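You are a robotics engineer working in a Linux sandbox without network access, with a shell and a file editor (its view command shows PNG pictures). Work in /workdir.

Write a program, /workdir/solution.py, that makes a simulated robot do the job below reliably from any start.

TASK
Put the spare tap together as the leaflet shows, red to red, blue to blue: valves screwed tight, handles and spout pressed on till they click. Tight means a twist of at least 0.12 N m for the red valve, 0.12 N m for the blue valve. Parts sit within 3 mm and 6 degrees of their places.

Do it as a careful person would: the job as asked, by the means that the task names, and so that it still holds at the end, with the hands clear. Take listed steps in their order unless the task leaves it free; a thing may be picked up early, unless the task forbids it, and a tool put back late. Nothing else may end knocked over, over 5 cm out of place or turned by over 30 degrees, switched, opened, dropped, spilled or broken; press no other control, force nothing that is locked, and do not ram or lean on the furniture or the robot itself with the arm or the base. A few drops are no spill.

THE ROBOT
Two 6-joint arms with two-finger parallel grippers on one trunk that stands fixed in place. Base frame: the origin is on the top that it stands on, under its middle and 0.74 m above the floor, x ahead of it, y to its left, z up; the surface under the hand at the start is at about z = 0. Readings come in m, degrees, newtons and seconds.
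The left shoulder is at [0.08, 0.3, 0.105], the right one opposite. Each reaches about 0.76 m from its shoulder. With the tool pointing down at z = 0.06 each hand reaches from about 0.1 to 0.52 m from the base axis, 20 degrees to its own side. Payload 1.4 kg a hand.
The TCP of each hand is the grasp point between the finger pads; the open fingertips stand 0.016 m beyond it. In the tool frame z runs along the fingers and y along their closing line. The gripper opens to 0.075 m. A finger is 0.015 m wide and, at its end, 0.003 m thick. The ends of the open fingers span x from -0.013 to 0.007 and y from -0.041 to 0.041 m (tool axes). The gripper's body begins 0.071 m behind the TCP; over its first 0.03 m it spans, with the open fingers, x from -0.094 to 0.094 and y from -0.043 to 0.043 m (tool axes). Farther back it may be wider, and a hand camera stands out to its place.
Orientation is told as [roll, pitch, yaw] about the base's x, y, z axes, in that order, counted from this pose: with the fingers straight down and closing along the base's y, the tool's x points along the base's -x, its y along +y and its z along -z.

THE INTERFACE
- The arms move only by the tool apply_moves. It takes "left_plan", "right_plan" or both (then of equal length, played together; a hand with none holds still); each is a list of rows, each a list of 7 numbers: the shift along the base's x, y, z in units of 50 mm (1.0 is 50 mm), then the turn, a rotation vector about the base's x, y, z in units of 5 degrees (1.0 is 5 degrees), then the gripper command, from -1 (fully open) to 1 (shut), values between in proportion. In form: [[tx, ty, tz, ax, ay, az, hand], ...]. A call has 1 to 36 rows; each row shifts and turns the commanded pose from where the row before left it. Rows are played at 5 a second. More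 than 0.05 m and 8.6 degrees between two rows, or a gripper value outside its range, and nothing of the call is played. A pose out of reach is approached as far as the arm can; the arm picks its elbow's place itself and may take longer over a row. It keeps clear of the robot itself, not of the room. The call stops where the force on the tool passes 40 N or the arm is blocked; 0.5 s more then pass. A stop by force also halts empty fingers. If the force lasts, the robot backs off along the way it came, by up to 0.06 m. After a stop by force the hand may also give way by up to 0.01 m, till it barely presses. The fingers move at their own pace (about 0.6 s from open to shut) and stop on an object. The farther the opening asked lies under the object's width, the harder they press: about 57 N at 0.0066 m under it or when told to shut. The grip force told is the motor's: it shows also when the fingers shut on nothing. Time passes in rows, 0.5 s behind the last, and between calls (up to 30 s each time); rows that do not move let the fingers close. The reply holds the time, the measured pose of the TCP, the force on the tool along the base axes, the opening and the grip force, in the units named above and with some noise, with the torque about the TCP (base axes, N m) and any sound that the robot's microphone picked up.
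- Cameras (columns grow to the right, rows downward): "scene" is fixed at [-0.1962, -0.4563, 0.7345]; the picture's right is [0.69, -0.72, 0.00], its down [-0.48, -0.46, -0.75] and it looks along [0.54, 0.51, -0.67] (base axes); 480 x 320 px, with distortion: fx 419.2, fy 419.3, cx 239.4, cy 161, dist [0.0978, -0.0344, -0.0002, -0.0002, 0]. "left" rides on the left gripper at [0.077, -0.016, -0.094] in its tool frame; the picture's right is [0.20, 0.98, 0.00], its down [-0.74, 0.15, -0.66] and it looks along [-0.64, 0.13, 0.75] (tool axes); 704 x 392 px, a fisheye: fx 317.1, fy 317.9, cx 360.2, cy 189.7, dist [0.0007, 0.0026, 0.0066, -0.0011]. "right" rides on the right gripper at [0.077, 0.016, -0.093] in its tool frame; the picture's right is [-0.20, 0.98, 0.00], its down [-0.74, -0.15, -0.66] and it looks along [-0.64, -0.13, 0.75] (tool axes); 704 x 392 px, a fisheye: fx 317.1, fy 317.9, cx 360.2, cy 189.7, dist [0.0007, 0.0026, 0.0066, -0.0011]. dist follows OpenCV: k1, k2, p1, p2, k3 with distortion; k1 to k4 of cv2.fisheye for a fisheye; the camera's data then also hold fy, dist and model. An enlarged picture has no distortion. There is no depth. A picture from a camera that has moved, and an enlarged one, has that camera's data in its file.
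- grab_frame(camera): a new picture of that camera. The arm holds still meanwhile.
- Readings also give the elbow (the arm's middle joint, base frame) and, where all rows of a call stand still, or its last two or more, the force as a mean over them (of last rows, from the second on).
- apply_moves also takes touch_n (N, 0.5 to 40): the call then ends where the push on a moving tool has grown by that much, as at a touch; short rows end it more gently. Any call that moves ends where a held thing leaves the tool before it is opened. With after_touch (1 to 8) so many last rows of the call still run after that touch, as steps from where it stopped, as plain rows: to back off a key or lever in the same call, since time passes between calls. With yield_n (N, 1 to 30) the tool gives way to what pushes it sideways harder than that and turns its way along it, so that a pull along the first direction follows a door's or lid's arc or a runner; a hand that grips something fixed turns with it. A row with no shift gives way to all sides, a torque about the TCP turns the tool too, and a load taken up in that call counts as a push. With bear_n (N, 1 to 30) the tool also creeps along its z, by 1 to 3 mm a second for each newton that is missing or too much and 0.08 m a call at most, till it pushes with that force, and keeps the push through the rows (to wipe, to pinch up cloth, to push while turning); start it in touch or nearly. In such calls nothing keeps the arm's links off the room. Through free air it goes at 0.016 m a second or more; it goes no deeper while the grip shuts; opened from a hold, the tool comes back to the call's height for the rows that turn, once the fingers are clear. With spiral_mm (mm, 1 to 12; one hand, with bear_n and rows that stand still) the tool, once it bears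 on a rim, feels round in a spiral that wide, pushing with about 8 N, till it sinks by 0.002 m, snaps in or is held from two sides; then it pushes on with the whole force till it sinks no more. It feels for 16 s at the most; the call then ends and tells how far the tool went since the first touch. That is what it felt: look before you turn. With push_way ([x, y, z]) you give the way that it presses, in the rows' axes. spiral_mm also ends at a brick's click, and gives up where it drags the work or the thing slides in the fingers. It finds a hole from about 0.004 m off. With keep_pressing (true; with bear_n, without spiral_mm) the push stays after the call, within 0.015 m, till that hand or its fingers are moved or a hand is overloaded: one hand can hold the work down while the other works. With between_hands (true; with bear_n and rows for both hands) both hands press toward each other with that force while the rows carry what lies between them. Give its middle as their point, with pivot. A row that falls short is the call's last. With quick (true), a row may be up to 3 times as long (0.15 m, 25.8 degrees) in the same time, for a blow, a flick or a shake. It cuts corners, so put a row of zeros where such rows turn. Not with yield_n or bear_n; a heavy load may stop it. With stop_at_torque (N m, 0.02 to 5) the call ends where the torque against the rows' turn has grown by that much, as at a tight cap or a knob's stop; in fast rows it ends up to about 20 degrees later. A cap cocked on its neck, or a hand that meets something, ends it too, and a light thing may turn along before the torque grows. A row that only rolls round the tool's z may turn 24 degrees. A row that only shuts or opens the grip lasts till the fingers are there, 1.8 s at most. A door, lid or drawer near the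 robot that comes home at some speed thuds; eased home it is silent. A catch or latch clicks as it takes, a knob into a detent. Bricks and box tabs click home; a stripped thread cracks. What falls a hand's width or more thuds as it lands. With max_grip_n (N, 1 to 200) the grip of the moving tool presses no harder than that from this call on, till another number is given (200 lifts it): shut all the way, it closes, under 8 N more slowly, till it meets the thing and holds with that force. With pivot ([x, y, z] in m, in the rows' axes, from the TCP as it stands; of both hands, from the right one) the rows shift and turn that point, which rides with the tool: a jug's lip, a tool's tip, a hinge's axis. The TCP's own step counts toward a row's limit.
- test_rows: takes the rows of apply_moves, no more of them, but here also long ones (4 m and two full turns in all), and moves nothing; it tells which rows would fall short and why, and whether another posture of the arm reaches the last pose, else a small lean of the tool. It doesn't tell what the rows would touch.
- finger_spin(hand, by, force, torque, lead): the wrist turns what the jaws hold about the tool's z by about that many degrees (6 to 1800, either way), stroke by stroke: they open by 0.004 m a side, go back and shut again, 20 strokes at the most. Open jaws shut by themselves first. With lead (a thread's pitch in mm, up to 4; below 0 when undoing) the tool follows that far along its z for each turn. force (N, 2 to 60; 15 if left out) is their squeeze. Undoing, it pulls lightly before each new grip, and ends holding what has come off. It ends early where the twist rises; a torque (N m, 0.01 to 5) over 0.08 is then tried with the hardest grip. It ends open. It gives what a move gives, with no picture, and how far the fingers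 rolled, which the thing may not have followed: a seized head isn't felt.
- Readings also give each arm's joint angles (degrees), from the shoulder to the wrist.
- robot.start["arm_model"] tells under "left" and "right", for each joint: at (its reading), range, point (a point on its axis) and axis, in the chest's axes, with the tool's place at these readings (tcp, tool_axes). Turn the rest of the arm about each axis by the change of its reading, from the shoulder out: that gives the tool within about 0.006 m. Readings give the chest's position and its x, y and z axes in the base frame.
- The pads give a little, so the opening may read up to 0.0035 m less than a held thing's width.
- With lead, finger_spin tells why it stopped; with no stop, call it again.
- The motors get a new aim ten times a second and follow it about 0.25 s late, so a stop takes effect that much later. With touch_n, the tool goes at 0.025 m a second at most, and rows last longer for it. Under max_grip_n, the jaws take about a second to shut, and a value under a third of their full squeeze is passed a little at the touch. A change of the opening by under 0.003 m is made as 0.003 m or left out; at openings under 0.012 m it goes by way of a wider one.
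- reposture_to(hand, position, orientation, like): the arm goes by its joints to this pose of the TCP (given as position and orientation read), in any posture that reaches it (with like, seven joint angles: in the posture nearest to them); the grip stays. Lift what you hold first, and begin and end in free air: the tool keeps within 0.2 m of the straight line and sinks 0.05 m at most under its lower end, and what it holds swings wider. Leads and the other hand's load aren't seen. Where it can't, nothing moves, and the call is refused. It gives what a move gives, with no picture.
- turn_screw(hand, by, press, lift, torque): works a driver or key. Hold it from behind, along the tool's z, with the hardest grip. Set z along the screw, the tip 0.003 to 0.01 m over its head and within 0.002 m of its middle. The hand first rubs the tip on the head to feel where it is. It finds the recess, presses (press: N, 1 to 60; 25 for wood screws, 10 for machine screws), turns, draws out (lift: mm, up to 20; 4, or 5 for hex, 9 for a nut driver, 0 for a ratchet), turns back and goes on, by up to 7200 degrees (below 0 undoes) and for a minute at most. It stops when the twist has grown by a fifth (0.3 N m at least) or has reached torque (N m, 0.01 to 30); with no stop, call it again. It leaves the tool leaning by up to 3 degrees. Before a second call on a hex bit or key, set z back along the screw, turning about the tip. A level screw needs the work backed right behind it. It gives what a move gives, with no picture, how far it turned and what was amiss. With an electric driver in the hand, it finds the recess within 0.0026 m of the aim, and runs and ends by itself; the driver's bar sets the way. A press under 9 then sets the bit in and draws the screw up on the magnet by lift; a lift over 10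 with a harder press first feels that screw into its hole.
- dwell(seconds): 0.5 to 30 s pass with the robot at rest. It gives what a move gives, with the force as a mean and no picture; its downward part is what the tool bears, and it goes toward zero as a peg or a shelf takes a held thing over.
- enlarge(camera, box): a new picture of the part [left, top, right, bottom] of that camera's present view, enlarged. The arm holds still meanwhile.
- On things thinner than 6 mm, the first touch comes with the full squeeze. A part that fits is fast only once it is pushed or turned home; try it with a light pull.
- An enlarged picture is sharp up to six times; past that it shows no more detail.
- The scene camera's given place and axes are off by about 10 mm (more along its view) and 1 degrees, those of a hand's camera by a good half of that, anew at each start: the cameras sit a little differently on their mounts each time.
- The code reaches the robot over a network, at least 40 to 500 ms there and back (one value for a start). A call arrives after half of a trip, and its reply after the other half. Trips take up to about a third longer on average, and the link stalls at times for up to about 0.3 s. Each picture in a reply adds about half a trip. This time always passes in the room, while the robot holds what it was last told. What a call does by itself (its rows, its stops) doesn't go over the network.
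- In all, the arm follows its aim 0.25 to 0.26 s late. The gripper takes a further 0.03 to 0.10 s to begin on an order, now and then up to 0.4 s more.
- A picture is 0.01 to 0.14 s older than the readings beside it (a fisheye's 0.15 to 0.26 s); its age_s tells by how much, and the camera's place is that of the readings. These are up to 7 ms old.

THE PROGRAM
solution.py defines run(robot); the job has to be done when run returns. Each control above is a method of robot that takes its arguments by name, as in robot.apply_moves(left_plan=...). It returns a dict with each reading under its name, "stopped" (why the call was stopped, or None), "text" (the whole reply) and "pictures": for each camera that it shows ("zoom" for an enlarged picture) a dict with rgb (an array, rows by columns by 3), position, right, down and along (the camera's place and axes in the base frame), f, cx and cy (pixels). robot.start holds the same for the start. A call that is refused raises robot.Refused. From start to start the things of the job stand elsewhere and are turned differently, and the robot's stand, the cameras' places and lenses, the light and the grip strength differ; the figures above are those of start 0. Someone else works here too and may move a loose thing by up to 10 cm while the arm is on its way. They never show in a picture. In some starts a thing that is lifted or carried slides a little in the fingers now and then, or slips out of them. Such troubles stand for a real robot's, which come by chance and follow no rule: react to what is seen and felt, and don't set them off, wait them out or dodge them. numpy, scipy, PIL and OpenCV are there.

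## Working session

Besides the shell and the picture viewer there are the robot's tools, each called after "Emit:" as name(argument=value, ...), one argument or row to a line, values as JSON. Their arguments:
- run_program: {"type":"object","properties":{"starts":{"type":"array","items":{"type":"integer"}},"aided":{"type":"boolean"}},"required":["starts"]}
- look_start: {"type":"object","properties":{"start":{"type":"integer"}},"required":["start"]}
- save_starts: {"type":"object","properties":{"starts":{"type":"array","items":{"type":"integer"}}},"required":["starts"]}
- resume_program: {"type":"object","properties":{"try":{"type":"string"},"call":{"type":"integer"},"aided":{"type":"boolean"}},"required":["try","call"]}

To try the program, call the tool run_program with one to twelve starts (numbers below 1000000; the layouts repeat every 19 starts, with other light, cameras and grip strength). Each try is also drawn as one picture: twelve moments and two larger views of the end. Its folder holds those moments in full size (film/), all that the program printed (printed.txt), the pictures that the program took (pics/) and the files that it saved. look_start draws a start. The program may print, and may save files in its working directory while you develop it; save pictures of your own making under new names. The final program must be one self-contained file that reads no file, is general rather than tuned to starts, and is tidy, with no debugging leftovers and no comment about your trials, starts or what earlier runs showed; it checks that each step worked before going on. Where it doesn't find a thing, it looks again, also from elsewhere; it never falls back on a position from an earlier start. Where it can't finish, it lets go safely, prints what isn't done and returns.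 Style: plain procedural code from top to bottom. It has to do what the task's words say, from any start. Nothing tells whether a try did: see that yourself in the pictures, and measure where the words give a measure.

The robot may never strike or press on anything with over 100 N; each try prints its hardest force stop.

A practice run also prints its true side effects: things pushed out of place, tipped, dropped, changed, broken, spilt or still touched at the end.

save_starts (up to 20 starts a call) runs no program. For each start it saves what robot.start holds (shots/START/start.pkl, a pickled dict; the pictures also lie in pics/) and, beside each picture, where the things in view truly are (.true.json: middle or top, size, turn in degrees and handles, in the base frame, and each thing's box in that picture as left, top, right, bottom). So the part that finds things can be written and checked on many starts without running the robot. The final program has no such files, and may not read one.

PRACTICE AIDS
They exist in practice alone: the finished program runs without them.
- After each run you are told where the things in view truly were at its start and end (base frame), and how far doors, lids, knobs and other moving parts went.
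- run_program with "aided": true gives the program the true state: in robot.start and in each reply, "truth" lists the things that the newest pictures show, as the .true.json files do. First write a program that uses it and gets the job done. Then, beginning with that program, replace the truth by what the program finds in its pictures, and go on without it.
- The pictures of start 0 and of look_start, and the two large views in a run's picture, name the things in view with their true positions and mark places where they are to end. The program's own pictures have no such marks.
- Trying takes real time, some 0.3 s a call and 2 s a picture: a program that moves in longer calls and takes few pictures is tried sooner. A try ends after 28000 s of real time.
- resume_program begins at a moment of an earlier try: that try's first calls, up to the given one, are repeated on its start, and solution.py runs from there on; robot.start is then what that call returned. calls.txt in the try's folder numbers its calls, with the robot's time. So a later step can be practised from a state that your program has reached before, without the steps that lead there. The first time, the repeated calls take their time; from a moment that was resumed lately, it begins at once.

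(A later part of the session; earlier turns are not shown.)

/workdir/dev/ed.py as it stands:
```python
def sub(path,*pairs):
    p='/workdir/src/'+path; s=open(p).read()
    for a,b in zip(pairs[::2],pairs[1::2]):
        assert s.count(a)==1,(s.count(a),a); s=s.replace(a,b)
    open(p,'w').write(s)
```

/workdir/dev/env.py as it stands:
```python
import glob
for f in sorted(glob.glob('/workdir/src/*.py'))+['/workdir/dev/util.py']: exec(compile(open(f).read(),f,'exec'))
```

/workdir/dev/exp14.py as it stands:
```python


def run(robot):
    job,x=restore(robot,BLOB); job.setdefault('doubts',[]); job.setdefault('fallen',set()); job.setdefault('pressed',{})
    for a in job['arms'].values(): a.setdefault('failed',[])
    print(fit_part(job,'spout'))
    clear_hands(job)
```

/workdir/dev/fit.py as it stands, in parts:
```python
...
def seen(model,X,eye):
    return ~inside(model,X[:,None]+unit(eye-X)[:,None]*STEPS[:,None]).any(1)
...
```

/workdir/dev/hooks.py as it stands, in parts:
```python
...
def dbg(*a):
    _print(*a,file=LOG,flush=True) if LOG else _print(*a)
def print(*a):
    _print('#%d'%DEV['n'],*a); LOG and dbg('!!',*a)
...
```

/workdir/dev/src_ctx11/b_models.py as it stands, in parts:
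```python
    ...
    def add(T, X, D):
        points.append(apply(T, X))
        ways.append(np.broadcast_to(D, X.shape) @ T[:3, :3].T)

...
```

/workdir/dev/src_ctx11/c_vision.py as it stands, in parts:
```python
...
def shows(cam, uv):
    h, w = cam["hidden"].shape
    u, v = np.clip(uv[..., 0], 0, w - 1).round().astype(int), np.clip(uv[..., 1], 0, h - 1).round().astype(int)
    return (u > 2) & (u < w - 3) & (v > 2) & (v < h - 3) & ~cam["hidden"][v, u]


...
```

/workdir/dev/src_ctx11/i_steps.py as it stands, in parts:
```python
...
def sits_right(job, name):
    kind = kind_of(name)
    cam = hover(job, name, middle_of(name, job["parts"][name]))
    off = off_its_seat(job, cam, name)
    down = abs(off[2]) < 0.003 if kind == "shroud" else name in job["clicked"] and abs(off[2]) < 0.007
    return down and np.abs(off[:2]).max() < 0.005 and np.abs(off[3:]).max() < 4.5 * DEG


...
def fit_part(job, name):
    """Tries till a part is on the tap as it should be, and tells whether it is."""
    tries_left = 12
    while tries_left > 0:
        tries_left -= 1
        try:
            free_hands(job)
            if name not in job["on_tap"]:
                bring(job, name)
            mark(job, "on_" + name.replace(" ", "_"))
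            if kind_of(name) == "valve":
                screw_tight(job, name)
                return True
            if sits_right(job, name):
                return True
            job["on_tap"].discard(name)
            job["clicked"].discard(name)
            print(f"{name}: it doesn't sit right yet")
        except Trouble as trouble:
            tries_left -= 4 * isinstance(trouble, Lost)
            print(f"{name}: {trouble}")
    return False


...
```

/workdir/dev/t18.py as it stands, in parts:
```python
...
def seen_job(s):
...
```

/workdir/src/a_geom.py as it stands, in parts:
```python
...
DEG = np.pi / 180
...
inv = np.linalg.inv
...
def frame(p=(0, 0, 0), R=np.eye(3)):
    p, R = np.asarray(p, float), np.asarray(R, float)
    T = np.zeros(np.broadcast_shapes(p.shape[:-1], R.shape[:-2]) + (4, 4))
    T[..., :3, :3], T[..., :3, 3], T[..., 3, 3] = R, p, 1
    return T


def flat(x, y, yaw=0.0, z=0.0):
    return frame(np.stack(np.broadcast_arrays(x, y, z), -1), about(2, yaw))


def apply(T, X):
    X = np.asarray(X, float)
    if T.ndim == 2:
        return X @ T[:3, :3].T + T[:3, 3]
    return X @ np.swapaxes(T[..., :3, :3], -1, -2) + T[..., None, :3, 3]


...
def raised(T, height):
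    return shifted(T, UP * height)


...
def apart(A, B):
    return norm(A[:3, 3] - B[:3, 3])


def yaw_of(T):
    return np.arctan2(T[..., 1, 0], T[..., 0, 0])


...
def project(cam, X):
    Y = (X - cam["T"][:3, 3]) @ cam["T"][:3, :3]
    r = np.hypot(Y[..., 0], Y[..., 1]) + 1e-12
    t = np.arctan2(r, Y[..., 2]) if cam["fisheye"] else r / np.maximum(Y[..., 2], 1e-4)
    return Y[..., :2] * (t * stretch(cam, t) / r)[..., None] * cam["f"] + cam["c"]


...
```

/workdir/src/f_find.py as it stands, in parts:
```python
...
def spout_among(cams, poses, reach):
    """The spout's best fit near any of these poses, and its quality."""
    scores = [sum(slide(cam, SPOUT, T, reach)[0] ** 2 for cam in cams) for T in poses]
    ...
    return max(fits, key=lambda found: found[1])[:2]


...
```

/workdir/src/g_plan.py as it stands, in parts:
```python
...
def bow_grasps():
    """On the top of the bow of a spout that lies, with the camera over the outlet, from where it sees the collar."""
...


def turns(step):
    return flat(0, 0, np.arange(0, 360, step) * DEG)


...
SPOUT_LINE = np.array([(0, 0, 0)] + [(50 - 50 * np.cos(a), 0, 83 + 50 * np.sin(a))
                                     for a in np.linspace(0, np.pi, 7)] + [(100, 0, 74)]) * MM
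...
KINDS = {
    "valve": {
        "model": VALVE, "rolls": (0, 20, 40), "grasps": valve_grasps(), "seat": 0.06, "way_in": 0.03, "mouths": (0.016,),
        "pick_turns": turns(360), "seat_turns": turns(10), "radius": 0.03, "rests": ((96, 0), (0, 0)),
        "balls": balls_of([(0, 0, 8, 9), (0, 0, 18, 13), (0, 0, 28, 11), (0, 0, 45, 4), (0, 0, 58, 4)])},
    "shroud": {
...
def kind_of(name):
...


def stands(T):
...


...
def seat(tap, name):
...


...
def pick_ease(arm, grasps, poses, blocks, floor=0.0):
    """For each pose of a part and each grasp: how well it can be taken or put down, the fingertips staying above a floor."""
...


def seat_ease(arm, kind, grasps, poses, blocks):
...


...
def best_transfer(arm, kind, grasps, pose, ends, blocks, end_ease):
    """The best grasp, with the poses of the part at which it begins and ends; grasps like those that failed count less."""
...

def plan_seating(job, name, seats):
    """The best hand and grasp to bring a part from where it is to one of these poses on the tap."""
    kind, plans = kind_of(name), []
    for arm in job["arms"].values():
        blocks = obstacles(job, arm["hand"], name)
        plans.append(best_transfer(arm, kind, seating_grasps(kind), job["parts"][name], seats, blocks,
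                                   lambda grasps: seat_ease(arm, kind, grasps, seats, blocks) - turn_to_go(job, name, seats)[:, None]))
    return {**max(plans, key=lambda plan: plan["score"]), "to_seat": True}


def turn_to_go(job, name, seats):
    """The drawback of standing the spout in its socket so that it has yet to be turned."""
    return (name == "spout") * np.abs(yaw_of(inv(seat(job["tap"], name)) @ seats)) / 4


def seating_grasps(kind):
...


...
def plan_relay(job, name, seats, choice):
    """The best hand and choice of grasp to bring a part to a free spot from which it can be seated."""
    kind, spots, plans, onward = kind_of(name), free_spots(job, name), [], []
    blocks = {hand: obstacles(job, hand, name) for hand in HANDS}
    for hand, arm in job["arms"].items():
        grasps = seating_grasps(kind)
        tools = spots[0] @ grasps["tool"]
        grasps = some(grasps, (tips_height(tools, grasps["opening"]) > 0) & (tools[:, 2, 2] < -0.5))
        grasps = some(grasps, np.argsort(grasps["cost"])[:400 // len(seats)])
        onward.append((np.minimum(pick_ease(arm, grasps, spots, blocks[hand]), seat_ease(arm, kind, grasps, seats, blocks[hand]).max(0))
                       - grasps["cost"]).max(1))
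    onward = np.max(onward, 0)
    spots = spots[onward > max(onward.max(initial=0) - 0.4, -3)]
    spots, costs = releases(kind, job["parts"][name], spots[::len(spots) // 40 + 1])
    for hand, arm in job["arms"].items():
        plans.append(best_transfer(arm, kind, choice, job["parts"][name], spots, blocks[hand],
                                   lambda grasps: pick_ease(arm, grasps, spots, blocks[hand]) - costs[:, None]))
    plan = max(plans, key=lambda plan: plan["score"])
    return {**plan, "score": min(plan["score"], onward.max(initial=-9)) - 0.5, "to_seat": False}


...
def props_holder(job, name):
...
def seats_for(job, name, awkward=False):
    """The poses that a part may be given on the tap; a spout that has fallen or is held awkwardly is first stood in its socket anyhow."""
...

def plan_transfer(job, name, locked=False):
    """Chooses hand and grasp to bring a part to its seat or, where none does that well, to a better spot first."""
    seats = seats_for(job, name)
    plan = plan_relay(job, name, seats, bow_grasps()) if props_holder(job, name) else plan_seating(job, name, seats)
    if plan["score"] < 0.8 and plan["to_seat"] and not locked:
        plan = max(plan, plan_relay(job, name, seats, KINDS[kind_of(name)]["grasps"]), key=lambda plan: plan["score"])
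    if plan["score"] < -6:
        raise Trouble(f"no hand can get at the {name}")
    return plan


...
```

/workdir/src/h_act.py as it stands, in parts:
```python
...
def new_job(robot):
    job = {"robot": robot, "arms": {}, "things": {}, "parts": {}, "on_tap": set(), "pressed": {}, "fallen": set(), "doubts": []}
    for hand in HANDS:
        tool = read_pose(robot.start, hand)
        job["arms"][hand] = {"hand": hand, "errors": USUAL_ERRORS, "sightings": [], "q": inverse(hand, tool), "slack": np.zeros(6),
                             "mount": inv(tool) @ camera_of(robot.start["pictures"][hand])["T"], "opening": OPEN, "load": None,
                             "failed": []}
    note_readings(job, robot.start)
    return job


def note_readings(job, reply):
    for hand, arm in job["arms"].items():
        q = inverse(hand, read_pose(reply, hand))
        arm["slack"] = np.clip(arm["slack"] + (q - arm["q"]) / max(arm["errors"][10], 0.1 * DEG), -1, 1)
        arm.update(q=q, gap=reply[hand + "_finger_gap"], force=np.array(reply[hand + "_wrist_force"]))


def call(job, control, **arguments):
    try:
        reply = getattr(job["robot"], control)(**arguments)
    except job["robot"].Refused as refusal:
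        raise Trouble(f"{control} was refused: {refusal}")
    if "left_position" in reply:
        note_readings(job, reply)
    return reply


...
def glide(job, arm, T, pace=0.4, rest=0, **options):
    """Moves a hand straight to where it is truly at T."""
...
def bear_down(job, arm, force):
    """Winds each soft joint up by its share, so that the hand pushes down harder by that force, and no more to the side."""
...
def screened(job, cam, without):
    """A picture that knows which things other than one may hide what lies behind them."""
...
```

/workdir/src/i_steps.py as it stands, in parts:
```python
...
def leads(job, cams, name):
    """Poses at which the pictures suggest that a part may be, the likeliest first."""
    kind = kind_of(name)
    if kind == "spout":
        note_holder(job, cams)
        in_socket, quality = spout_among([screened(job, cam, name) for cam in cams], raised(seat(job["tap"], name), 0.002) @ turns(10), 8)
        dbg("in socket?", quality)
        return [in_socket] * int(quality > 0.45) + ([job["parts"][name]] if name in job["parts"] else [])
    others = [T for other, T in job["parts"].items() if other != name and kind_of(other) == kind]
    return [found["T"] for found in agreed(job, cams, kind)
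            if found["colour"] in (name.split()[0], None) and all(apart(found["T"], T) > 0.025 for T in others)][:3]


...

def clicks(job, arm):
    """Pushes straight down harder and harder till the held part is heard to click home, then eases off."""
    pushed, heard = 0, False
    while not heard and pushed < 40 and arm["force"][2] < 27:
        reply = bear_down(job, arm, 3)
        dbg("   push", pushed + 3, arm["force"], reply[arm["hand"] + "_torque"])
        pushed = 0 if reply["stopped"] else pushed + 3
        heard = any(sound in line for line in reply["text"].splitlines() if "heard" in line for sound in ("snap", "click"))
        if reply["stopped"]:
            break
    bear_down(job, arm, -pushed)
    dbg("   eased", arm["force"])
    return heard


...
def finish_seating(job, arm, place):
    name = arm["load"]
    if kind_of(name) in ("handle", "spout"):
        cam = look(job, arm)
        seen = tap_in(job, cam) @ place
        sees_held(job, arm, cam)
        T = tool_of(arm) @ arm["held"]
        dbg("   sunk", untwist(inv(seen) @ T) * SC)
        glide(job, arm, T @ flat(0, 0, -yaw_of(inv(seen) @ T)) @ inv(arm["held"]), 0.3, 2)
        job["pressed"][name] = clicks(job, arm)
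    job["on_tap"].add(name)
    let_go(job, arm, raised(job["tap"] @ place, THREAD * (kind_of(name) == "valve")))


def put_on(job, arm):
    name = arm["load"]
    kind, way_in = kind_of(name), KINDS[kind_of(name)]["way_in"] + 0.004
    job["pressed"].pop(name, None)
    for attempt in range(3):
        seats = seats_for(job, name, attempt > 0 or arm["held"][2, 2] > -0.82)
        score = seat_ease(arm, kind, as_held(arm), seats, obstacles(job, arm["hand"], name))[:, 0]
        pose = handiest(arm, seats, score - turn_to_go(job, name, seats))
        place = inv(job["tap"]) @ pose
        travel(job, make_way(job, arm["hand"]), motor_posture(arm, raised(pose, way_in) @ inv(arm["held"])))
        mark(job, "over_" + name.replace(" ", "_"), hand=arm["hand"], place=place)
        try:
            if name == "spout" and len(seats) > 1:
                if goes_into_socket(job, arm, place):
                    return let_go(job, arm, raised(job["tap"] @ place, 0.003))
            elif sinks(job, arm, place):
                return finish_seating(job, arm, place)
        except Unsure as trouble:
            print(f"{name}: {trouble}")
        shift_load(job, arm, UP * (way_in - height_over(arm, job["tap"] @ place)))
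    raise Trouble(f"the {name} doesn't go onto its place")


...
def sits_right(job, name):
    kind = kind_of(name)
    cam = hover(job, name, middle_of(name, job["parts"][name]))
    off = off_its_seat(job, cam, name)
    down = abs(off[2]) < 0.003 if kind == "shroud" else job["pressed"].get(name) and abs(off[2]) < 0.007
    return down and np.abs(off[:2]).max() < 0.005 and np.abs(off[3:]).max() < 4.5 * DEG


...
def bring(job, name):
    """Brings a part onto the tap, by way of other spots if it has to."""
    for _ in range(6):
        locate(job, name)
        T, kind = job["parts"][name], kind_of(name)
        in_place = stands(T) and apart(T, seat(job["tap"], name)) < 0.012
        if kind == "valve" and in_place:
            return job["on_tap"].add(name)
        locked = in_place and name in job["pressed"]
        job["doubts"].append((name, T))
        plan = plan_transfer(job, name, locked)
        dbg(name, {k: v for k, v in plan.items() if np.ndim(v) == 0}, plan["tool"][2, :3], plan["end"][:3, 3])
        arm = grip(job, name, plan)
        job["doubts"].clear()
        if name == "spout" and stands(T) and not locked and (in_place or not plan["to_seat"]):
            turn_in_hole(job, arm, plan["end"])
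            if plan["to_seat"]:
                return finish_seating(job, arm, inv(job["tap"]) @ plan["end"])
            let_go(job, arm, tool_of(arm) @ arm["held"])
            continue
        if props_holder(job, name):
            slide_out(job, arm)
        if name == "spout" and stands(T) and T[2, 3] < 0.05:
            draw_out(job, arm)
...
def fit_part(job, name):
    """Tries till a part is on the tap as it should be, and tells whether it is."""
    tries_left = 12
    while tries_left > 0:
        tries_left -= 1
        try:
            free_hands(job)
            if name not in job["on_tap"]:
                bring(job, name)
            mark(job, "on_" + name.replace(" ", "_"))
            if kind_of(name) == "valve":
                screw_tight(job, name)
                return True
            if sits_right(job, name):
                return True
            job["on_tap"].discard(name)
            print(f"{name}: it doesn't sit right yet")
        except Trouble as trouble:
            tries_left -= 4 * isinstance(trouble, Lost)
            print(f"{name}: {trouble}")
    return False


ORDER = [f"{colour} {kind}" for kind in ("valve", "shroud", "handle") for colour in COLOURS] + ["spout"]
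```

```bash
cd /workdir; cat > dev/t61.py <<'EOF'
src=open('dev/t18.py').read().split("if __name__")[0]; exec(src)
for s in map(int,sys.argv[1:]):
    job=seen_job(s); job.update(pressed={},on_tap=set(),fallen=set(),doubts=[])
    for a in job['arms'].values(): a['load']=None
    for n in ORDER[:-1]: job['parts'][n]=seat(job['tap'],n)
    out=[]; t0=time.time()
    for yaw in (-160,-120,-80,-40,0,40,80,120,160):
        job['parts']['spout']=raised(seat(job['tap'],'spout'),.003)@flat(0,0,yaw*DEG); txt=''
        for it in range(4):
            try: p=plan_transfer(job,'spout')
            except Trouble: txt+='X'; break
            txt+='%s%.1f/%d '%(p['hand'][0],p['score'],round(np.degrees(np.arccos(-p['tool'][2,2]))))
            if p['to_seat']: break
            job['parts']['spout']=p['end']
        out.append(txt.strip())
    print(s,' | '.join(out),round(time.time()-t0),flush=True)
EOF
(python3 dev/t61.py 0 1 2 4 5 6 7 > /tmp/a.txt 2>&1 & python3 dev/t61.py 8 10 12 14 15 17 18 > /tmp/b.txt 2>&1; wait); cat /tmp/a.txt /tmp/b.txt
```

```text
0 r0.4/75 l1.4/20 l1.4/20 l1.4/20 | r1.3/25 r1.3/25 r1.3/25 r1.3/25 | r0.5/75 l1.7/20 | l0.7/25 l1.7/20 | l1.9/20 | l0.9/20 l1.9/20 | l0.4/75 l1.9/20 | l1.4/20 l1.4/20 l1.4/20 l1.4/20 | l1.4/20 l1.4/20 l1.4/20 l1.4/20 32
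1 l0.5/25 r1.4/20 r1.4/20 r1.4/20 | l1.4/20 l1.4/20 l1.4/20 l1.4/20 | l0.8/25 l1.4/20 l1.4/20 l1.4/20 | l1.1/20 l1.6/20 | l1.9/20 | l0.5/25 l1.8/20 | l0.8/25 l1.4/20 l1.4/20 l1.4/20 | l1.4/20 l1.4/20 l1.4/20 l1.4/20 | l1.0/25 l1.4/20 l1.4/20 l1.4/20 43
2 r0.4/75 l0.5/25 l0.5/25 l0.5/25 | X | r0.0/75 l1.0/25 | r0.4/75 l1.0/25 | l0.6/30 | l0.5/20 l1.0/25 | l-0.8/55 l0.5/25 l0.5/25 l0.5/25 | l0.5/30 l0.5/30 l0.5/30 l0.5/30 | l0.5/25 l0.5/25 l0.5/25 l0.5/25 20
4 r0.4/75 l1.4/20 l1.4/20 l1.4/20 | l0.3/60 l1.4/20 l1.4/20 l1.4/20 | r0.5/75 l1.7/25 | r0.5/75 l1.7/25 | l1.9/20 | l1.0/30 | l0.4/60 l1.7/20 | l1.4/20 l1.4/20 l1.4/20 l1.4/20 | l1.4/20 l1.4/20 l1.4/20 l1.4/20 32
5 l0.5/75 r1.3/25 r1.3/25 r1.3/25 | r1.3/25 r1.3/25 r1.3/25 r1.3/25 | r0.5/75 l1.7/20 | r0.5/75 l1.7/20 | l1.9/20 | l0.5/75 l1.9/20 | l0.5/75 l1.9/20 | l1.4/20 l1.4/20 l1.4/20 l1.4/20 | l0.7/30 l1.4/20 l1.4/20 l1.4/20 33
6 r0.4/75 l1.4/20 l1.4/20 l1.4/20 | l1.3/20 l1.3/20 l1.3/20 l1.3/20 | r0.4/60 l1.6/25 | l0.9/20 | l1.9/20 | l1.4/20 | l1.0/30 l1.3/25 l1.3/25 l1.3/25 | l1.4/20 l1.4/20 l1.4/20 l1.4/20 | l1.3/20 l1.4/20 l1.4/20 l1.4/20 34
7 r1.0/25 r1.4/20 r1.4/20 r1.4/20 | r1.4/20 r1.4/20 r1.4/20 r1.4/20 | r0.5/75 r1.6/20 | l1.0/25 r1.6/20 | l1.9/20 | r1.0/25 r1.6/20 | l0.5/75 r1.6/20 | l1.4/20 l1.4/20 l1.4/20 l1.4/20 | l1.0/25 l1.4/20 l1.4/20 l1.4/20 35
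8 r1.4/20 r1.4/20 r1.4/20 r1.4/20 | r1.4/20 r1.4/20 r1.4/20 r1.4/20 | l0.4/75 r1.3/25 r1.3/25 r1.3/25 | r1.1/25 r1.6/20 | r1.9/20 | l0.5/90 r1.6/25 | l0.5/90 r1.6/25 | r1.1/20 r1.1/20 r1.1/20 r1.1/20 | l0.4/75 r1.4/20 r1.4/20 r1.4/20 34
10 l0.6/20 l1.4/20 l1.4/20 l1.4/20 | r0.2/55 l1.4/20 l1.4/20 l1.4/20 | r0.4/60 l1.8/25 | r0.5/75 l1.7/25 | l1.8/25 | l1.6/20 | r-0.1/90 l1.2/25 l1.2/25 l1.2/25 | l1.3/25 l1.3/25 l1.3/25 l1.3/25 | l1.4/20 l1.4/20 l1.4/20 l1.4/20 35
12 r0.4/75 l1.3/25 l1.3/25 l1.3/25 | r0.2/55 l1.3/20 l1.3/20 l1.3/20 | r0.5/75 l1.6/25 | r0.5/75 l1.6/25 | l1.7/25 | l1.3/20 l1.6/20 | r0.2/90 l1.2/30 l1.2/30 l1.2/30 | l1.3/25 l1.3/25 l1.3/25 l1.3/25 | l1.3/20 l1.3/20 l1.3/20 l1.3/20 32
14 r0.4/75 l1.3/25 l1.3/25 l1.3/25 | r0.2/55 l1.3/20 l1.3/20 l1.3/20 | r0.5/75 l1.6/25 | r0.5/75 l1.6/25 | l1.8/25 | l0.8/30 | r0.2/90 l1.2/30 l1.2/30 l1.2/30 | l1.3/25 l1.3/25 l1.3/25 l1.3/25 | l1.3/20 l1.3/20 l1.3/20 l1.3/20 29
15 r0.4/75 l1.4/20 l1.4/20 l1.4/20 | r1.3/25 r1.3/25 r1.3/25 r1.3/25 | r0.3/60 l1.6/25 | l0.9/20 | l1.9/20 | l1.4/25 | l1.1/30 l1.2/30 l1.2/30 l1.2/30 | l1.4/20 l1.4/20 l1.4/20 l1.4/20 | l1.3/20 l1.4/20 l1.4/20 l1.4/20 36
17 r0.4/75 l1.3/25 l1.3/25 l1.3/25 | r1.1/25 r1.1/25 r1.1/25 r1.1/25 | l0.8/25 l1.2/25 l1.2/25 l1.2/25 | l0.6/30 l1.5/25 | l1.8/20 | l0.7/20 l1.7/25 | l0.9/30 l1.3/25 l1.3/25 l1.3/25 | l1.3/25 l1.3/25 l1.3/25 l1.3/25 | l1.0/25 l1.3/25 l1.3/25 l1.3/25 38
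18 l0.5/75 r1.4/20 r1.4/20 r1.4/20 | r1.4/20 r1.4/20 r1.4/20 r1.4/20 | r0.5/75 r1.9/20 | r0.5/75 r1.9/20 | r1.9/20 | l0.5/75 r1.7/20 | l0.5/75 r1.7/20 | l1.4/20 l1.4/20 l1.4/20 l1.4/20 | l0.7/25 l1.4/20 l1.4/20 l1.4/20 30
```

```bash
cd /workdir; cat > /tmp/e2.py <<'EOF'
exec(open('dev/ed.py').read())
sub('g_plan.py', '''def plan_seating(job, name, seats):''', '''def plan_seating(job, name, seats, choice):''',
'''best_transfer(arm, kind, seating_grasps(kind), job["parts"][name], seats, blocks,''', '''best_transfer(arm, kind, choice, job["parts"][name], seats, blocks,''',
'''    return (name == "spout") * np.abs(yaw_of(inv(seat(job["tap"], name)) @ seats)) / 4
''', '''    return (name == "spout") * np.interp(np.abs(yaw_of(inv(seat(job["tap"], name)) @ seats)) / DEG, (0, 10, 180), (0, 0.4, 1.4))
''',
'''def plan_transfer(job, name, locked=False):
    """Chooses hand and grasp to bring a part to its seat or, where none does that well, to a better spot first."""
    seats = seats_for(job, name)
    plan = plan_relay(job, name, seats, bow_grasps()) if props_holder(job, name) else plan_seating(job, name, seats)
    if plan["score"] < 0.8 and plan["to_seat"] and not locked:
        plan = max(plan, plan_relay(job, name, seats, KINDS[kind_of(name)]["grasps"]), key=lambda plan: plan["score"])
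''', '''def plan_turn(job):
    """The best hand and grasp to turn a spout that stands loose in its socket, all the way to its seat or part of the way."""
    place = seat(job["tap"], "spout")
    to_go = yaw_of(inv(place) @ job["parts"]["spout"])
    seats = place @ flat(0, 0, np.sign(to_go) * np.arange(0, max(abs(to_go) - 20 * DEG, DEG), 10 * DEG))
    plans = [plan_seating(job, "spout", seats[:1], seating_grasps("spout"))]
    if len(seats) > 1:
        plans.append({**plan_seating(job, "spout", seats[1:], KINDS["spout"]["grasps"]), "to_seat": False})
    return max(plans, key=lambda plan: plan["score"] + 0.3 * plan["to_seat"])


def in_place(job, name):
    return stands(job["parts"][name]) and apart(job["parts"][name], seat(job["tap"], name)) < 0.012


def loose_in_socket(job, name):
    return name == "spout" and in_place(job, name) and name not in job["pressed"]


def plan_transfer(job, name):
    """Chooses hand and grasp to bring a part to its seat or, where none does that well, to a better spot first."""
    kind, seats = kind_of(name), seats_for(job, name)
    if loose_in_socket(job, name):
        plan = plan_turn(job)
    elif props_holder(job, name):
        plan = plan_relay(job, name, seats, bow_grasps())
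    else:
        plan = plan_seating(job, name, seats, seating_grasps(kind))
        if plan["score"] < 0.8 and not in_place(job, name):
            plan = max(plan, plan_relay(job, name, seats, KINDS[kind]["grasps"]), key=lambda plan: plan["score"])
''')
sub('i_steps.py', '''        in_place = stands(T) and apart(T, seat(job["tap"], name)) < 0.012
        if kind == "valve" and in_place:
            return job["on_tap"].add(name)
        locked = in_place and name in job["pressed"]
        job["doubts"].append((name, T))
        plan = plan_transfer(job, name, locked)
''', '''        if kind == "valve" and in_place(job, name):
            return job["on_tap"].add(name)
        job["doubts"].append((name, T))
        plan = plan_transfer(job, name)
        only_turned = loose_in_socket(job, name) or name == "spout" and stands(T) and not plan["to_seat"]
''', '''        if name == "spout" and stands(T) and not locked and (in_place or not plan["to_seat"]):
''', '''        if only_turned:
''')
EOF
python3 /tmp/e2.py; sed -i "s/txt+='%s%.1f\/%d '%(p\['hand'\]\[0\],p\['score'\],round(np.degrees(np.arccos(-p\['tool'\]\[2,2\]))))/txt+='%s%.1f\/%d>%d '%(p['hand'][0],p['score'],round(np.degrees(np.arccos(-p['tool'][2,2]))),round(yaw_of(inv(seat(job['tap'],'spout'))@p['end'])\/DEG))/; s/range(4)/range(6)/" dev/t61.py
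(python3 dev/t61.py 0 1 2 4 7 > /tmp/a.txt 2>&1 & python3 dev/t61.py 8 10 12 17 18 > /tmp/b.txt 2>&1; wait); cat /tmp/a.txt /tmp/b.txt
```

```text
0 l0.4/75>-80 l1.1/25>-50 l0.9/30>-30 l1.5/20>0 | l0.8/20>-90 l1.0/20>-60 l0.9/30>-30 l1.5/20>0 | l1.1/25>-50 l0.9/30>-30 l1.5/20>0 | r0.7/75>-10 l1.9/20>0 | l1.9/20>0 | l1.0/20>10 l1.9/20>0 | l0.7/75>10 l1.9/20>0 | l0.7/25>90 l0.7/75>10 l1.9/20>0 | l0.8/20>130 l0.8/20>100 l0.7/75>10 l1.9/20>0 7
1 l0.3/25>-130 l1.0/25>-100 l1.1/25>-70 l0.9/30>-40 l1.1/25>-10 l1.9/20>0 | l1.0/25>-90 l1.1/25>-60 r0.7/75>-10 l1.9/20>0 | l1.0/25>-50 l1.1/25>-20 l1.7/20>0 | l1.1/25>-10 l1.9/20>0 | l1.9/20>0 | l0.8/25>10 r1.8/20>0 | r0.8/30>50 l0.7/75>10 r1.8/20>0 | l0.9/25>90 r0.8/25>60 l0.7/75>10 r1.8/20>0 | l0.8/25>130 l0.9/25>100 l0.8/30>70 l0.6/75>10 r1.8/20>0 8
2 r-0.1/75>-120 l-0.8/55>-80 l1.1/20>-50 l1.1/25>-20 l0.4/30>0 | l-0.6/55>-80 l1.1/20>-50 l1.1/25>-20 l0.4/30>0 | l1.1/20>-50 l1.1/25>-20 l0.4/30>0 | l0.7/25>-10 l0.4/30>0 | l0.6/30>0 | l1.2/25>10 l1.0/25>0 | l0.8/25>50 l1.1/25>20 l1.0/25>0 | r0.0/90>90 l0.5/25>60 l1.0/25>30 l0.8/25>0 | r0.2/75>120 r0.0/90>90 l0.5/25>60 l1.0/25>30 l0.8/25>0 5
4 l0.4/75>-80 l1.1/20>-50 l1.1/30>-30 l1.3/25>0 | l0.6/20>-90 l1.1/20>-60 r0.7/75>-10 l1.8/25>0 | l1.1/20>-50 l1.1/30>-30 l1.3/25>0 | l0.8/30>-20 l1.6/25>0 | l1.9/20>0 | l1.0/30>0 | l0.7/75>10 l1.9/20>0 | l0.5/20>90 l0.7/75>10 l1.9/20>0 | l0.8/20>130 l0.7/20>100 l0.7/75>10 l1.9/20>0 7
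7 l0.3/75>-90 l0.8/25>-60 r0.7/75>-10 r1.9/20>0 | l0.7/25>-90 l0.8/25>-60 r0.7/75>-10 r1.9/20>0 | l0.9/25>-50 r0.7/75>-10 r1.9/20>0 | r0.7/75>-10 r1.9/20>0 | l1.9/20>0 | l0.7/20>10 r1.9/20>0 | r0.8/30>50 l0.7/75>10 r1.9/20>0 | l0.7/20>90 r0.8/30>60 l0.7/75>10 r1.9/20>0 | l0.6/25>130 l0.8/20>100 r0.7/30>70 r0.9/30>40 l0.7/20>10 r1.9/20>0 8
8 r0.8/20>-130 r0.7/25>-100 r0.7/75>-10 r1.9/20>0 | r0.5/60>-10 r1.9/20>0 | r0.7/75>-10 r1.9/20>0 | r1.3/20>-20 r1.7/20>0 | r1.9/20>0 | l0.7/75>10 r1.7/25>0 | r1.1/25>50 r1.0/30>30 r0.9/20>0 | r0.7/25>90 r1.0/25>60 r1.0/30>30 r0.9/20>0 | r0.4/75>80 r1.1/25>50 r1.0/30>30 r0.9/20>0 6
10 l0.1/60>-80 l1.2/20>-50 l0.8/30>-20 l1.5/25>0 | l0.7/20>-90 l1.2/20>-60 l1.1/30>-30 l1.0/25>0 | l1.2/20>-50 l0.8/30>-20 l1.5/25>0 | r0.7/75>-10 l1.7/25>0 | l1.8/25>0 | l1.6/20>0 | l-0.2/55>40 l1.6/20>0 | l0.5/60>20 l1.9/20>0 | l0.9/20>130 l0.8/30>100 l0.4/60>40 l1.6/20>0 7
12 l0.2/60>-80 l1.0/25>-50 l1.0/30>-30 r0.7/75>-10 l1.6/25>0 | l0.5/25>-90 l1.0/25>-60 l1.0/30>-30 r0.7/75>-10 l1.6/25>0 | l1.0/25>-50 l1.0/30>-30 r0.7/75>-10 l1.6/25>0 | r0.7/75>-10 l1.6/25>0 | l1.7/25>0 | l1.3/20>10 l1.8/25>0 | l0.3/30>50 l1.2/20>30 l1.6/20>0 | l0.5/60>20 l1.7/20>0 | l0.7/20>130 l0.5/60>20 l1.7/20>0 6
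17 l0.2/75>-100 l0.9/25>-70 l0.9/30>-40 l0.8/25>-20 l1.6/20>0 | l0.8/25>-90 l0.9/25>-60 r0.6/75>-10 l1.7/25>0 | l1.0/25>-50 r0.7/75>-10 l1.7/25>0 | l0.8/25>-20 l1.6/20>0 | l1.8/20>0 | l1.0/20>20 l1.7/20>0 | l0.7/75>10 l1.8/20>0 | l0.6/25>90 l0.5/60>10 l1.8/20>0 | l0.6/20>130 l0.6/20>100 l0.6/30>70 l0.7/75>10 l1.8/20>0 6
18 l0.3/75>-90 r0.7/75>-10 r1.9/20>0 | r0.5/60>-10 r1.9/20>0 | r0.7/75>-10 r1.9/20>0 | r0.7/75>-10 r1.9/20>0 | r1.9/20>0 | l0.7/75>10 r1.7/20>0 | l0.7/75>10 r1.7/20>0 | l0.5/60>10 r1.7/20>0 | r0.4/75>80 l0.7/75>10 r1.7/20>0 4
```

```bash
cd /workdir; cat > /tmp/e3.py <<'EOF'
exec(open('dev/ed.py').read())
sub('g_plan.py', '''        onward.append((np.minimum(pick_ease(arm, grasps, spots, blocks[hand]), seat_ease(arm, kind, grasps, seats, blocks[hand]).max(0))
                       - grasps["cost"]).max(1))
''', '''        seating = seat_ease(arm, kind, grasps, seats, blocks[hand]) - turn_to_go(job, name, seats)[:, None]
        onward.append((np.minimum(pick_ease(arm, grasps, spots, blocks[hand]), seating.max(0)) - grasps["cost"]).max(1))
''')
EOF
python3 /tmp/e3.py; dev/build.sh dev/exp14.py runs/032_start12/state_tossed_spout.pkl
```

```text
(no output)
```

Emit:
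resume_program(
  try="032_start12",
  call=57,
)

```text
start 12: the program ran to its end; ended at 323 s after 123 calls; force stops 0; side effects: none; picture: runs/043_start12/film.png
truly, at the start (base frame, m): valve shroud middle [0.185, 0.18, 0.014], turned -124.0 degrees; valve shroud middle [0.238, 0.391, 0.014], turned -12.0 degrees; red valve middle [0.292, -0.236, 0.013], turned -96.0 degrees; red cross handle middle [0.359, 0.479, 0.014], turned 2.0 degrees; blue valve middle [0.383, 0.052, 0.011], turned -180.0 degrees; blue cross handle middle [0.365, 0.394, 0.014], turned 92.0 degrees; swan spout middle [0.321, -0.053, 0.089], turned -90.0 degrees; valve holder middle [0.377, -0.123, 0.014], turned -86.0 degrees; flow knob middle [0.23, 0.68, 0.011], turned -90.0 degrees; hose connector middle [0.32, 0.68, 0.036], turned -90.0 degrees; spout holder middle [0.36, 0.68, 0.013], turned -90.0 degrees; filter housing middle [0.235, 0.785, 0.051], turned -90.0 degrees; filter housing middle [0.33, 0.785, 0.051], turned -90.0 degrees; filter housing middle [0.425, 0.785, 0.051], turned -90.0 degrees
truly, at the end (base frame, m): valve shroud middle [0.185, 0.18, 0.014], turned -124.0 degrees; valve shroud middle [0.238, 0.391, 0.014], turned -12.0 degrees; red valve middle [0.292, -0.236, 0.013], turned -96.0 degrees; red cross handle middle [0.359, 0.479, 0.014], turned 2.0 degrees; blue valve middle [0.383, 0.052, 0.011], turned -180.0 degrees; blue cross handle middle [0.365, 0.394, 0.014], turned 92.0 degrees; swan spout middle [0.238, 0.182, 0.144], turned -92.0 degrees; filter spout middle [0.387, 0.648, 0.085], turned -30.0 degrees; hose connector middle [0.32, 0.68, 0.036], turned -90.0 degrees; flow knob middle [0.23, 0.68, 0.011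], turned -90.0 degrees; spout holder middle [0.36, 0.68, 0.013], turned -90.0 degrees; valve holder middle [0.377, -0.123, 0.014], turned -86.0 degrees
#85 spout: the left arm was stopped on its way: stopped in row 9 (left hand): the held thing left the tool; the commanded pose is now the measured one
#179 True
```

```bash
cd /workdir; cat > dev/lg.sh <<'EOF'
#!/bin/bash
# lg.sh run [width]: compact log without the fits
grep -v " fit \|^   at \|^stroke\|^twist\|push \|holder rise\|^   step\|^toppled\|eased" runs/$1/log.txt | sed -e "s/'opening': //; s/'width': //; s/'cost': //; s/'seats': //; s/'hand': //; s/'score': //" -E -e 's/([0-9]\.[0-9]{2})[0-9]+/\1/g; s/ +/ /g' | cut -c1-${2:-130}
EOF
chmod +x dev/lg.sh; dev/lg.sh 043_start12
```

```text
in socket? 0.0
likeliest spout [0.58 0.58 0.58 0.58 0.21 0.21 0. 0. 0. 0. ] [235.54 -28.01 13.56] [-0. -1. -0.01]
spout {0.04, 0.01, 1.0, True, 1.0, 'left', 'to_seat': True} [ 0.77 0. -0.64] [0.29 0.18 0.08]
gap 0.01 0.01 [-0.9 -1. -0.1]
 #85 left {} F [-0.1, 0.0, -0.9] gap 0.0 | stopped in row 9 (left hand): the held thing left the tool
!! spout: the left arm was stopped on its way: stopped in row 9 (left hand): the held thing left the tool; the commanded pose is n
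in socket? 0.43
likeliest spout [0.61 0.61 0.61 0.6 0.42 0.42 0.42 0.39 0.34 0.34] [254.66 -17.3 19.75] [ 0.26 -0.96 -0.1 ]
spout {0.04, 0.01, 1.15, True, 0.85, 'left', 'to_seat': True} [ 0.82 0. -0.57] [0.29 0.18 0.08]
gap 0.01 0.01 [-0.8 0.6 -0.1]
== mark over_spout call 111 t 198.8
onlooker [0.4, 0.36, 0.37]
miss [-1.71 -0.13 3.31 0.02 1.99 0.79]
miss [ 0.04 1.36 0.24 0.32 -0.04 -0.01]
miss [-0.39 0.58 -0.08 0.14 -0.15 -0.01]
== mark lined_lying call 125 t 215.6
 #134 left {'bear_n': 4} F [0.0, 2.5, 3.0] gap 0.01 | 
socket [-1.27 -9.49 5.49 -2.51 1.15 1.87]
 #138 left {'bear_n': 4, 'spiral_mm': 3} F [-3.6, 3.6, 5.8] gap 0.01 | the left tool went since the first touch: [0.00, -0.00, -0.
socket [-0.6 -0.73 3.93 -0.32 -1.3 0.95]
in socket? 0.68
spout {0.04, 0.01, 0.16, True, 1.83, 'left', 'to_seat': True} [ 0.42 0. -0.91] [0.3 0.18 0.08]
gap 0.01 0.01 [-0.5 -0.5 -0.8]
 sunk [ 0.83 0.04 3.83 -0.65 3.31 0.32]
 #172 left {} F [3.8, 0.0, 15.7] gap 0.01 | heard: snap
 #173 left {} F [0.2, -1.1, -0.7] gap 0.01 | heard: pop
== mark on_spout call 175 t 305.9
seat spout [-0.48 -1.51 1.55 -0.03 3.7 -2.06]
!! True
```

```bash
cd /workdir; grep -l "heard: pop" runs/*/log.txt; tail -32 runs/043_start12/log.txt | cut -c1-150; grep -h "sunk\|seat spout" runs/0{29,39}_*/log.txt | grep -B1 "seat spout" | grep -v "^--" | cut -c1-80
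```

```text
runs/020_start5/log.txt
runs/025_start6/log.txt
runs/043_start12/log.txt
   d052 fit spout q=0.58 n=158 moved [-0.2  0.4 -0.2 -0.2 -0.6  0.1]
   d053 fit spout q=0.58 n=158 moved [-3.9  0.3 -2.3  0.2 -2.8  0.6]
   d054 fit spout q=0.57 n=158 moved [-0.2  0.4 -0.2 -0.2 -0.5  0.1]
   d055 fit spout q=0.66 n=383 moved [ 0.8 -0.4  1.1  0.   0.2  0.8]
spout {'opening': 0.046, 'width': 0.018, 'cost': 0.1611111111111111, 'seats': True, 'score': 1.838888888888889, 'hand': 'left', 'to_seat': True} [ 0.4
   d056 fit spout q=0.57 n=219 moved [-0.1  0.8  0.7  1.  -0.6  0.5]
   d057 fit spout q=0.60 n=273 moved [ 0.2 -0.9  0.1 -1.  -0.3 -0.4]
   d058 fit spout q=0.63 n=237 moved [-0.1  0.1  0.2 -0.2  1.3 -0.2]
   d059 fit spout q=0.60 n=206 moved [0.2 0.1 0.2 0.1 0.5 0.1]
gap 0.0173 0.018 [-0.5 -0.5 -0.8]
   d060 fit spout q=0.63 n=180 moved [-0.3  0.1  0.5  0.1  0.7 -0.3]
   d061 fit spout q=0.63 n=180 moved [-0.   0.3  0.5 -0.6  0.1 -0.3]
   d062 fit spout q=0.64 n=162 moved [ 0.2  0.2 -0.1  0.1 -0.   0.1]
   d063 fit tap q=0.68 n=371 moved [-0.3  0.6  0.5 -0.6  0.7  0. ]
   d064 fit spout q=0.63 n=179 moved [-0.2  0.1 -0.1  0.   0.1 -0.1]
   d065 fit spout q=0.63 n=180 moved [-0.2 -0.2  0.  -0.2  0.  -0.1]
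   d066 fit spout q=0.63 n=162 moved [ 0.2  0.2 -0.1  0.2 -0.   0.1]
   sunk [ 0.83  0.04  3.83 -0.65  3.31  0.32]
   push 3 [0.4 0.5 2.1] [-0.05, -0.03, -0.01]
   push 6 [-0.8  0.1  7. ] [0.02, -0.01, 0.06]
   push 9 [ 0.6  0.3 10.4] [0.06, 0.0, 0.04]
   #172 left {} F [3.8, 0.0, 15.7] gap 0.0176 | heard: snap
   push 12 [ 3.8  0.  15.7] [0.11, 0.56, -0.12]
   #173 left {} F [0.2, -1.1, -0.7] gap 0.0173 | heard: pop
   eased [ 0.2 -1.1 -0.7]
== mark on_spout call 175 t 305.9
   d067 fit tap q=0.71 n=361 moved [ 0.3 -1.6  2.6 -0.3  0.8 -0.3]
   d068 fit tap q=0.71 n=363 moved [ 0.1 -1.5  2.5 -0.2  0.8 -0.2]
   d069 fit spout q=0.58 n=160 moved [-0.1 -1.4  0.1  0.2  3.9 -2.8]
   d070 fit spout q=0.67 n=380 moved [-0.4 -0.1  1.5 -0.3 -0.2  0.7]
seat spout [-0.48 -1.51  1.55 -0.03  3.7  -2.06]
!! True
   sunk [ 0.69  1.22  2.71 -0.12  0.15 -0.73]
seat spout [-0.3   0.36 -2.79  1.34  0.4  -0.46]
   sunk [-0.11 -1.05  2.85  0.3  -0.09  0.29]
seat spout [-0.74  0.57  0.16  0.31  0.01  0.24]
   sunk [ 0.07  0.96  3.01 -0.57  0.94 -0.08]
seat spout [-1.54 -1.01 -0.16 -0.89  0.09  0.62]
   sunk [ 0.58  0.73  2.79 -0.75  0.79 -0.9 ]
seat spout [-1.03 -1.05  1.87 -0.54  0.19  0.23]
   sunk [-0.08  2.29  3.43  0.37 -1.16 -0.3 ]
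seat spout [-0.75 -0.78  2.33  0.03  0.45  0.71]
   sunk [0.66 0.5  3.64 0.07 0.4  0.02]
seat spout [-0.21 -0.03  2.48 -0.51  0.62  0.09]
   sunk [ 0.05 -3.16  2.79 -0.37 -0.34  0.74]
seat spout [-0.18 -0.27  2.15  0.04  0.83  0.1 ]
   sunk [ 1.05  0.71  4.03 -0.43  3.49 -0.42]
seat spout [-0.16 -0.21  2.04 -0.12  0.07 -0.24]
   sunk [-2.38 -3.31  6.23 -0.5   2.33 -0.39]
seat spout [ 0.11  0.17  1.18  0.04  0.34 -1.69]
```

```bash
cd /workdir; cat runs/*/log.txt | grep -o "heard: .*" | sort | uniq -c; grep -B8 -A3 "heard: pop" runs/025_start6/log.txt | grep -v " fit " | cut -c1-160; grep -h -A1 "heard: snap" runs/0{29,39}_*/log.txt | grep "push" | awk '{print $2}' | sort -n | uniq -c | tr '\n' ';'; grep -h eased runs/0{29,39}_*/log.txt | tr -d '[]' | awk '{printf "%s ",$4}'; grep -n "def in_view" -A5 src/*.py
```

```text
      3 heard: pop
     72 heard: snap
      3 heard: snap stops so far: 1, the hardest at 40 N
      2 heard: snap stops so far: 1, the hardest at 45 N
      2 heard: thud
      1 heard: thud stopped in row 11 (left hand): the held thing left the tool
spout {'opening': 0.046, 'width': 0.018, 'cost': 0.12312790918067001, 'seats': True, 'score': 1.87687209081933, 'hand': 'left', 'to_seat': True} [ 0.34  0.   -0
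gap 0.0169 0.018 [-2.2 -0.5 -0.8]
   #605 left {} F [-1.0, 0.9, -2.0] gap 0.0169 | heard: pop
      1 6;     12 9;      9 12;      2 15;      3 18;-11.8 -0.5 -1.2 -1.3 -5.8 -0.1 -6.6 -1.5 2.5 -2. -1.8 3.6 -7.4 1.6 -3.5 -13.3 2. 3.3 -2.1 -0.7 3.2 -2.7 -11.3 -0.6 -3. -4.4 -1.5 src/e_calib.py:96:def in_view(cam, model, T):
src/e_calib.py-97-    """The share of a shape's edges that lie in the picture."""
src/e_calib.py-98-    X = outline(model, apply(inv(T), cam["T"][:3, 3]), 0.004)[0]
src/e_calib.py-99-    return shows(cam, project(cam, apply(T, X))).mean()
src/e_calib.py-100-
src/e_calib.py-101-
```

```bash
cd /workdir; cat > /tmp/e4.py <<'EOF'
exec(open('dev/ed.py').read())
sub('h_act.py', '''    job = {"robot": robot, "arms": {}, "things": {}, "parts": {}, "on_tap": set(), "pressed": {}, "fallen": set(), "doubts": []}''',
'''    job = {"robot": robot, "arms": {}, "things": {}, "parts": {}, "at_work": None,
           "on_tap": set(), "clicked": set(), "fallen": set(), "doubts": []}''',
'''def call(job, control''', '''def note_sounds(job, reply):
    """Keeps track of whether the part at work has clicked home, or has come out again."""
    for sound in re.findall("snap|click|pop", " ".join(re.findall("heard.*", reply["text"]))):
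        (job["clicked"].discard if sound == "pop" else job["clicked"].add)(job["at_work"])


def call(job, control''',
'''        note_readings(job, reply)
    return reply
''', '''        note_readings(job, reply)
    note_sounds(job, reply)
    return reply
''')
sub('g_plan.py', 'name not in job["pressed"]', 'name not in job["clicked"]')
sub('i_steps.py', '''def clicks(job, arm):
    """Pushes straight down harder and harder till the held part is heard to click home, then eases off."""
    pushed, heard = 0, False
    while not heard and pushed < 40 and arm["force"][2] < 27:
        reply = bear_down(job, arm, 3)
        dbg("   push", pushed + 3, arm["force"], reply[arm["hand"] + "_torque"])
        pushed = 0 if reply["stopped"] else pushed + 3
        heard = any(sound in line for line in reply["text"].splitlines() if "heard" in line for sound in ("snap", "click"))
        if reply["stopped"]:
            break
    bear_down(job, arm, -pushed)
    dbg("   eased", arm["force"])
    return heard
''', '''def press_home(job, arm):
    """Pushes straight down harder and harder till the held part is heard to click home, then eases off."""
    pushed = 0
    while arm["load"] not in job["clicked"] and pushed < 40 and arm["force"][2] < 27:
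        if bear_down(job, arm, 3)["stopped"]:
            return
        pushed += 3
        dbg("   push", pushed, arm["force"])
    bear_down(job, arm, min(5 - pushed, 0))
    dbg("   eased", arm["force"])
''',
'''        glide(job, arm, T @ flat(0, 0, -yaw_of(inv(seen) @ T)) @ inv(arm["held"]), 0.3, 2)
        job["pressed"][name] = clicks(job, arm)
''', '''        square = frame(T[:3, 3], seen[:3, :3]) if name == "spout" else T @ flat(0, 0, -yaw_of(inv(seen) @ T))
        glide(job, arm, square @ inv(arm["held"]), 0.3, 2)
        press_home(job, arm)
''',
'''    job["pressed"].pop(name, None)
''', '''    job["clicked"].discard(name)
''',
'''job["pressed"].get(name) and abs''', '''name in job["clicked"] and abs''',
'''    tries_left = 12
''', '''    job["at_work"], tries_left = name, 12
''',
'''        in_socket, quality = spout_among([screened(job, cam, name) for cam in cams], raised(seat(job["tap"], name), 0.002) @ turns(10), 8)
''', '''        poses = raised(seat(job["tap"], name), 0.002) @ turns(10)
        views = [screened(job, cam, name) for cam in cams if shows(cam, project(cam, apply(poses[0], SPOUT_LINE[:3]))).all()]
        in_socket, quality = spout_among(views, poses, 8)
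''')
EOF
python3 /tmp/e4.py; head -16 src/a_geom.py; grep -n "def project" -A14 src/a_geom.py
```

```text
from itertools import product

import cv2
import numpy as np
from scipy.optimize import least_squares
from scipy.spatial.transform import Rotation

MM = 1e-3
DEG = np.pi / 180
UP = np.array([0.0, 0.0, 1.0])
HANDS = ("left", "right")
SIDE = {"left": 1.0, "right": -1.0}
inv = np.linalg.inv
norm = np.linalg.norm


135:def project(cam, X):
136-    Y = (X - cam["T"][:3, 3]) @ cam["T"][:3, :3]
137-    r = np.hypot(Y[..., 0], Y[..., 1]) + 1e-12
138-    t = np.arctan2(r, Y[..., 2]) if cam["fisheye"] else r / np.maximum(Y[..., 2], 1e-4)
139-    return Y[..., :2] * (t * stretch(cam, t) / r)[..., None] * cam["f"] + cam["c"]
140-
141-
142-def rays(cam, uv):
143-    m = (np.asarray(uv, float) - cam["c"]) / cam["f"]
144-    d = t = norm(m, axis=-1) + 1e-12
145-    for _ in range(6):
146-        t = d / stretch(cam, t)
147-    t = t if cam["fisheye"] else np.arctan(t)
148-    return np.concatenate([m * (np.sin(t) / d)[..., None], np.cos(t)[..., None]], -1) @ cam["T"][:3, :3].T
149-
```

```bash
cd /workdir; sed -i '1s/^/import re\n/' src/a_geom.py; python3 - <<'EOF'
exec(open('dev/ed.py').read())
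sub('h_act.py','re.findall("snap|click|pop", ','re.findall(r"\\b(snap|click|pop)\\b", ')
EOF
sed -i "s/job.setdefault('pressed',{})/job.setdefault('at_work',None)/" dev/exp14.py; sed -i "s/pressed={}/clicked=set()/" dev/t61.py; dev/build.sh dev/exp14.py runs/039_start41/state_spout.pkl
```

```text
(no output)
```

Emit:
resume_program(
  try="039_start41",
  call=448,
)

```text
start 41: the program ran to its end; ended at 1281 s after 193 calls; force stops 0; side effects: none; picture: runs/044_start41/film.png
truly, at the start (base frame, m): valve shroud middle [0.192, 0.127, 0.014], turned 67.0 degrees; valve shroud middle [0.111, -0.036, 0.014], turned 20.0 degrees; red valve middle [0.187, -0.737, 0.011], turned -68.0 degrees; red cross handle middle [0.1, 0.119, 0.014], turned -46.0 degrees; blue valve middle [0.421, -0.242, 0.013], turned -97.0 degrees; blue cross handle middle [0.355, 0.08, 0.014], turned -10.0 degrees; swan spout middle [0.291, -0.357, 0.025], turned -34.0 degrees; filter spout middle [0.387, 0.348, 0.085], turned -30.0 degrees; hose connector middle [0.32, 0.38, 0.036], turned -90.0 degrees; spout holder middle [0.36, 0.38, 0.013], turned -90.0 degrees; valve holder middle [0.236, -0.415, 0.1], turned 10.0 degrees; flow knob middle [0.23, 0.38, 0.011], turned -90.0 degrees; tap leaflet middle [0.574, -0.103, 0.133], turned -90.0 degrees; filter housing middle [0.425, 0.485, 0.051], turned -90.0 degrees; filter housing middle [0.33, 0.485, 0.051], turned -90.0 degrees; filter housing middle [0.235, 0.485, 0.051], turned -90.0 degrees
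truly, at the end (base frame, m): valve shroud middle [0.289, -0.198, 0.09], turned 10.0 degrees; valve shroud middle [0.29, -0.041, 0.09], turned -68.0 degrees; red cross handle middle [0.29, -0.042, 0.12], turned 90.0 degrees; blue cross handle middle [0.29, -0.198, 0.12], turned 0.0 degrees; swan spout middle [0.242, -0.119, 0.145], turned -91.0 degrees; filter spout middle [0.387, 0.348, 0.085], turned -30.0 degrees; flow knob middle [0.23, 0.38, 0.011], turned -90.0 degrees; spout holder middle [0.36, 0.38, 0.013], turned -90.0 degrees; filter housing middle [0.425, 0.485, 0.051], turned -90.0 degrees; valve holder middle [0.104, -0.459, 0.014], turned -166.0 degrees
#539 spout: the right arm was stopped on its way: stopped in row 4 (right hand): the held thing left the tool; the commanded pose is now the measured one
#640 True
```

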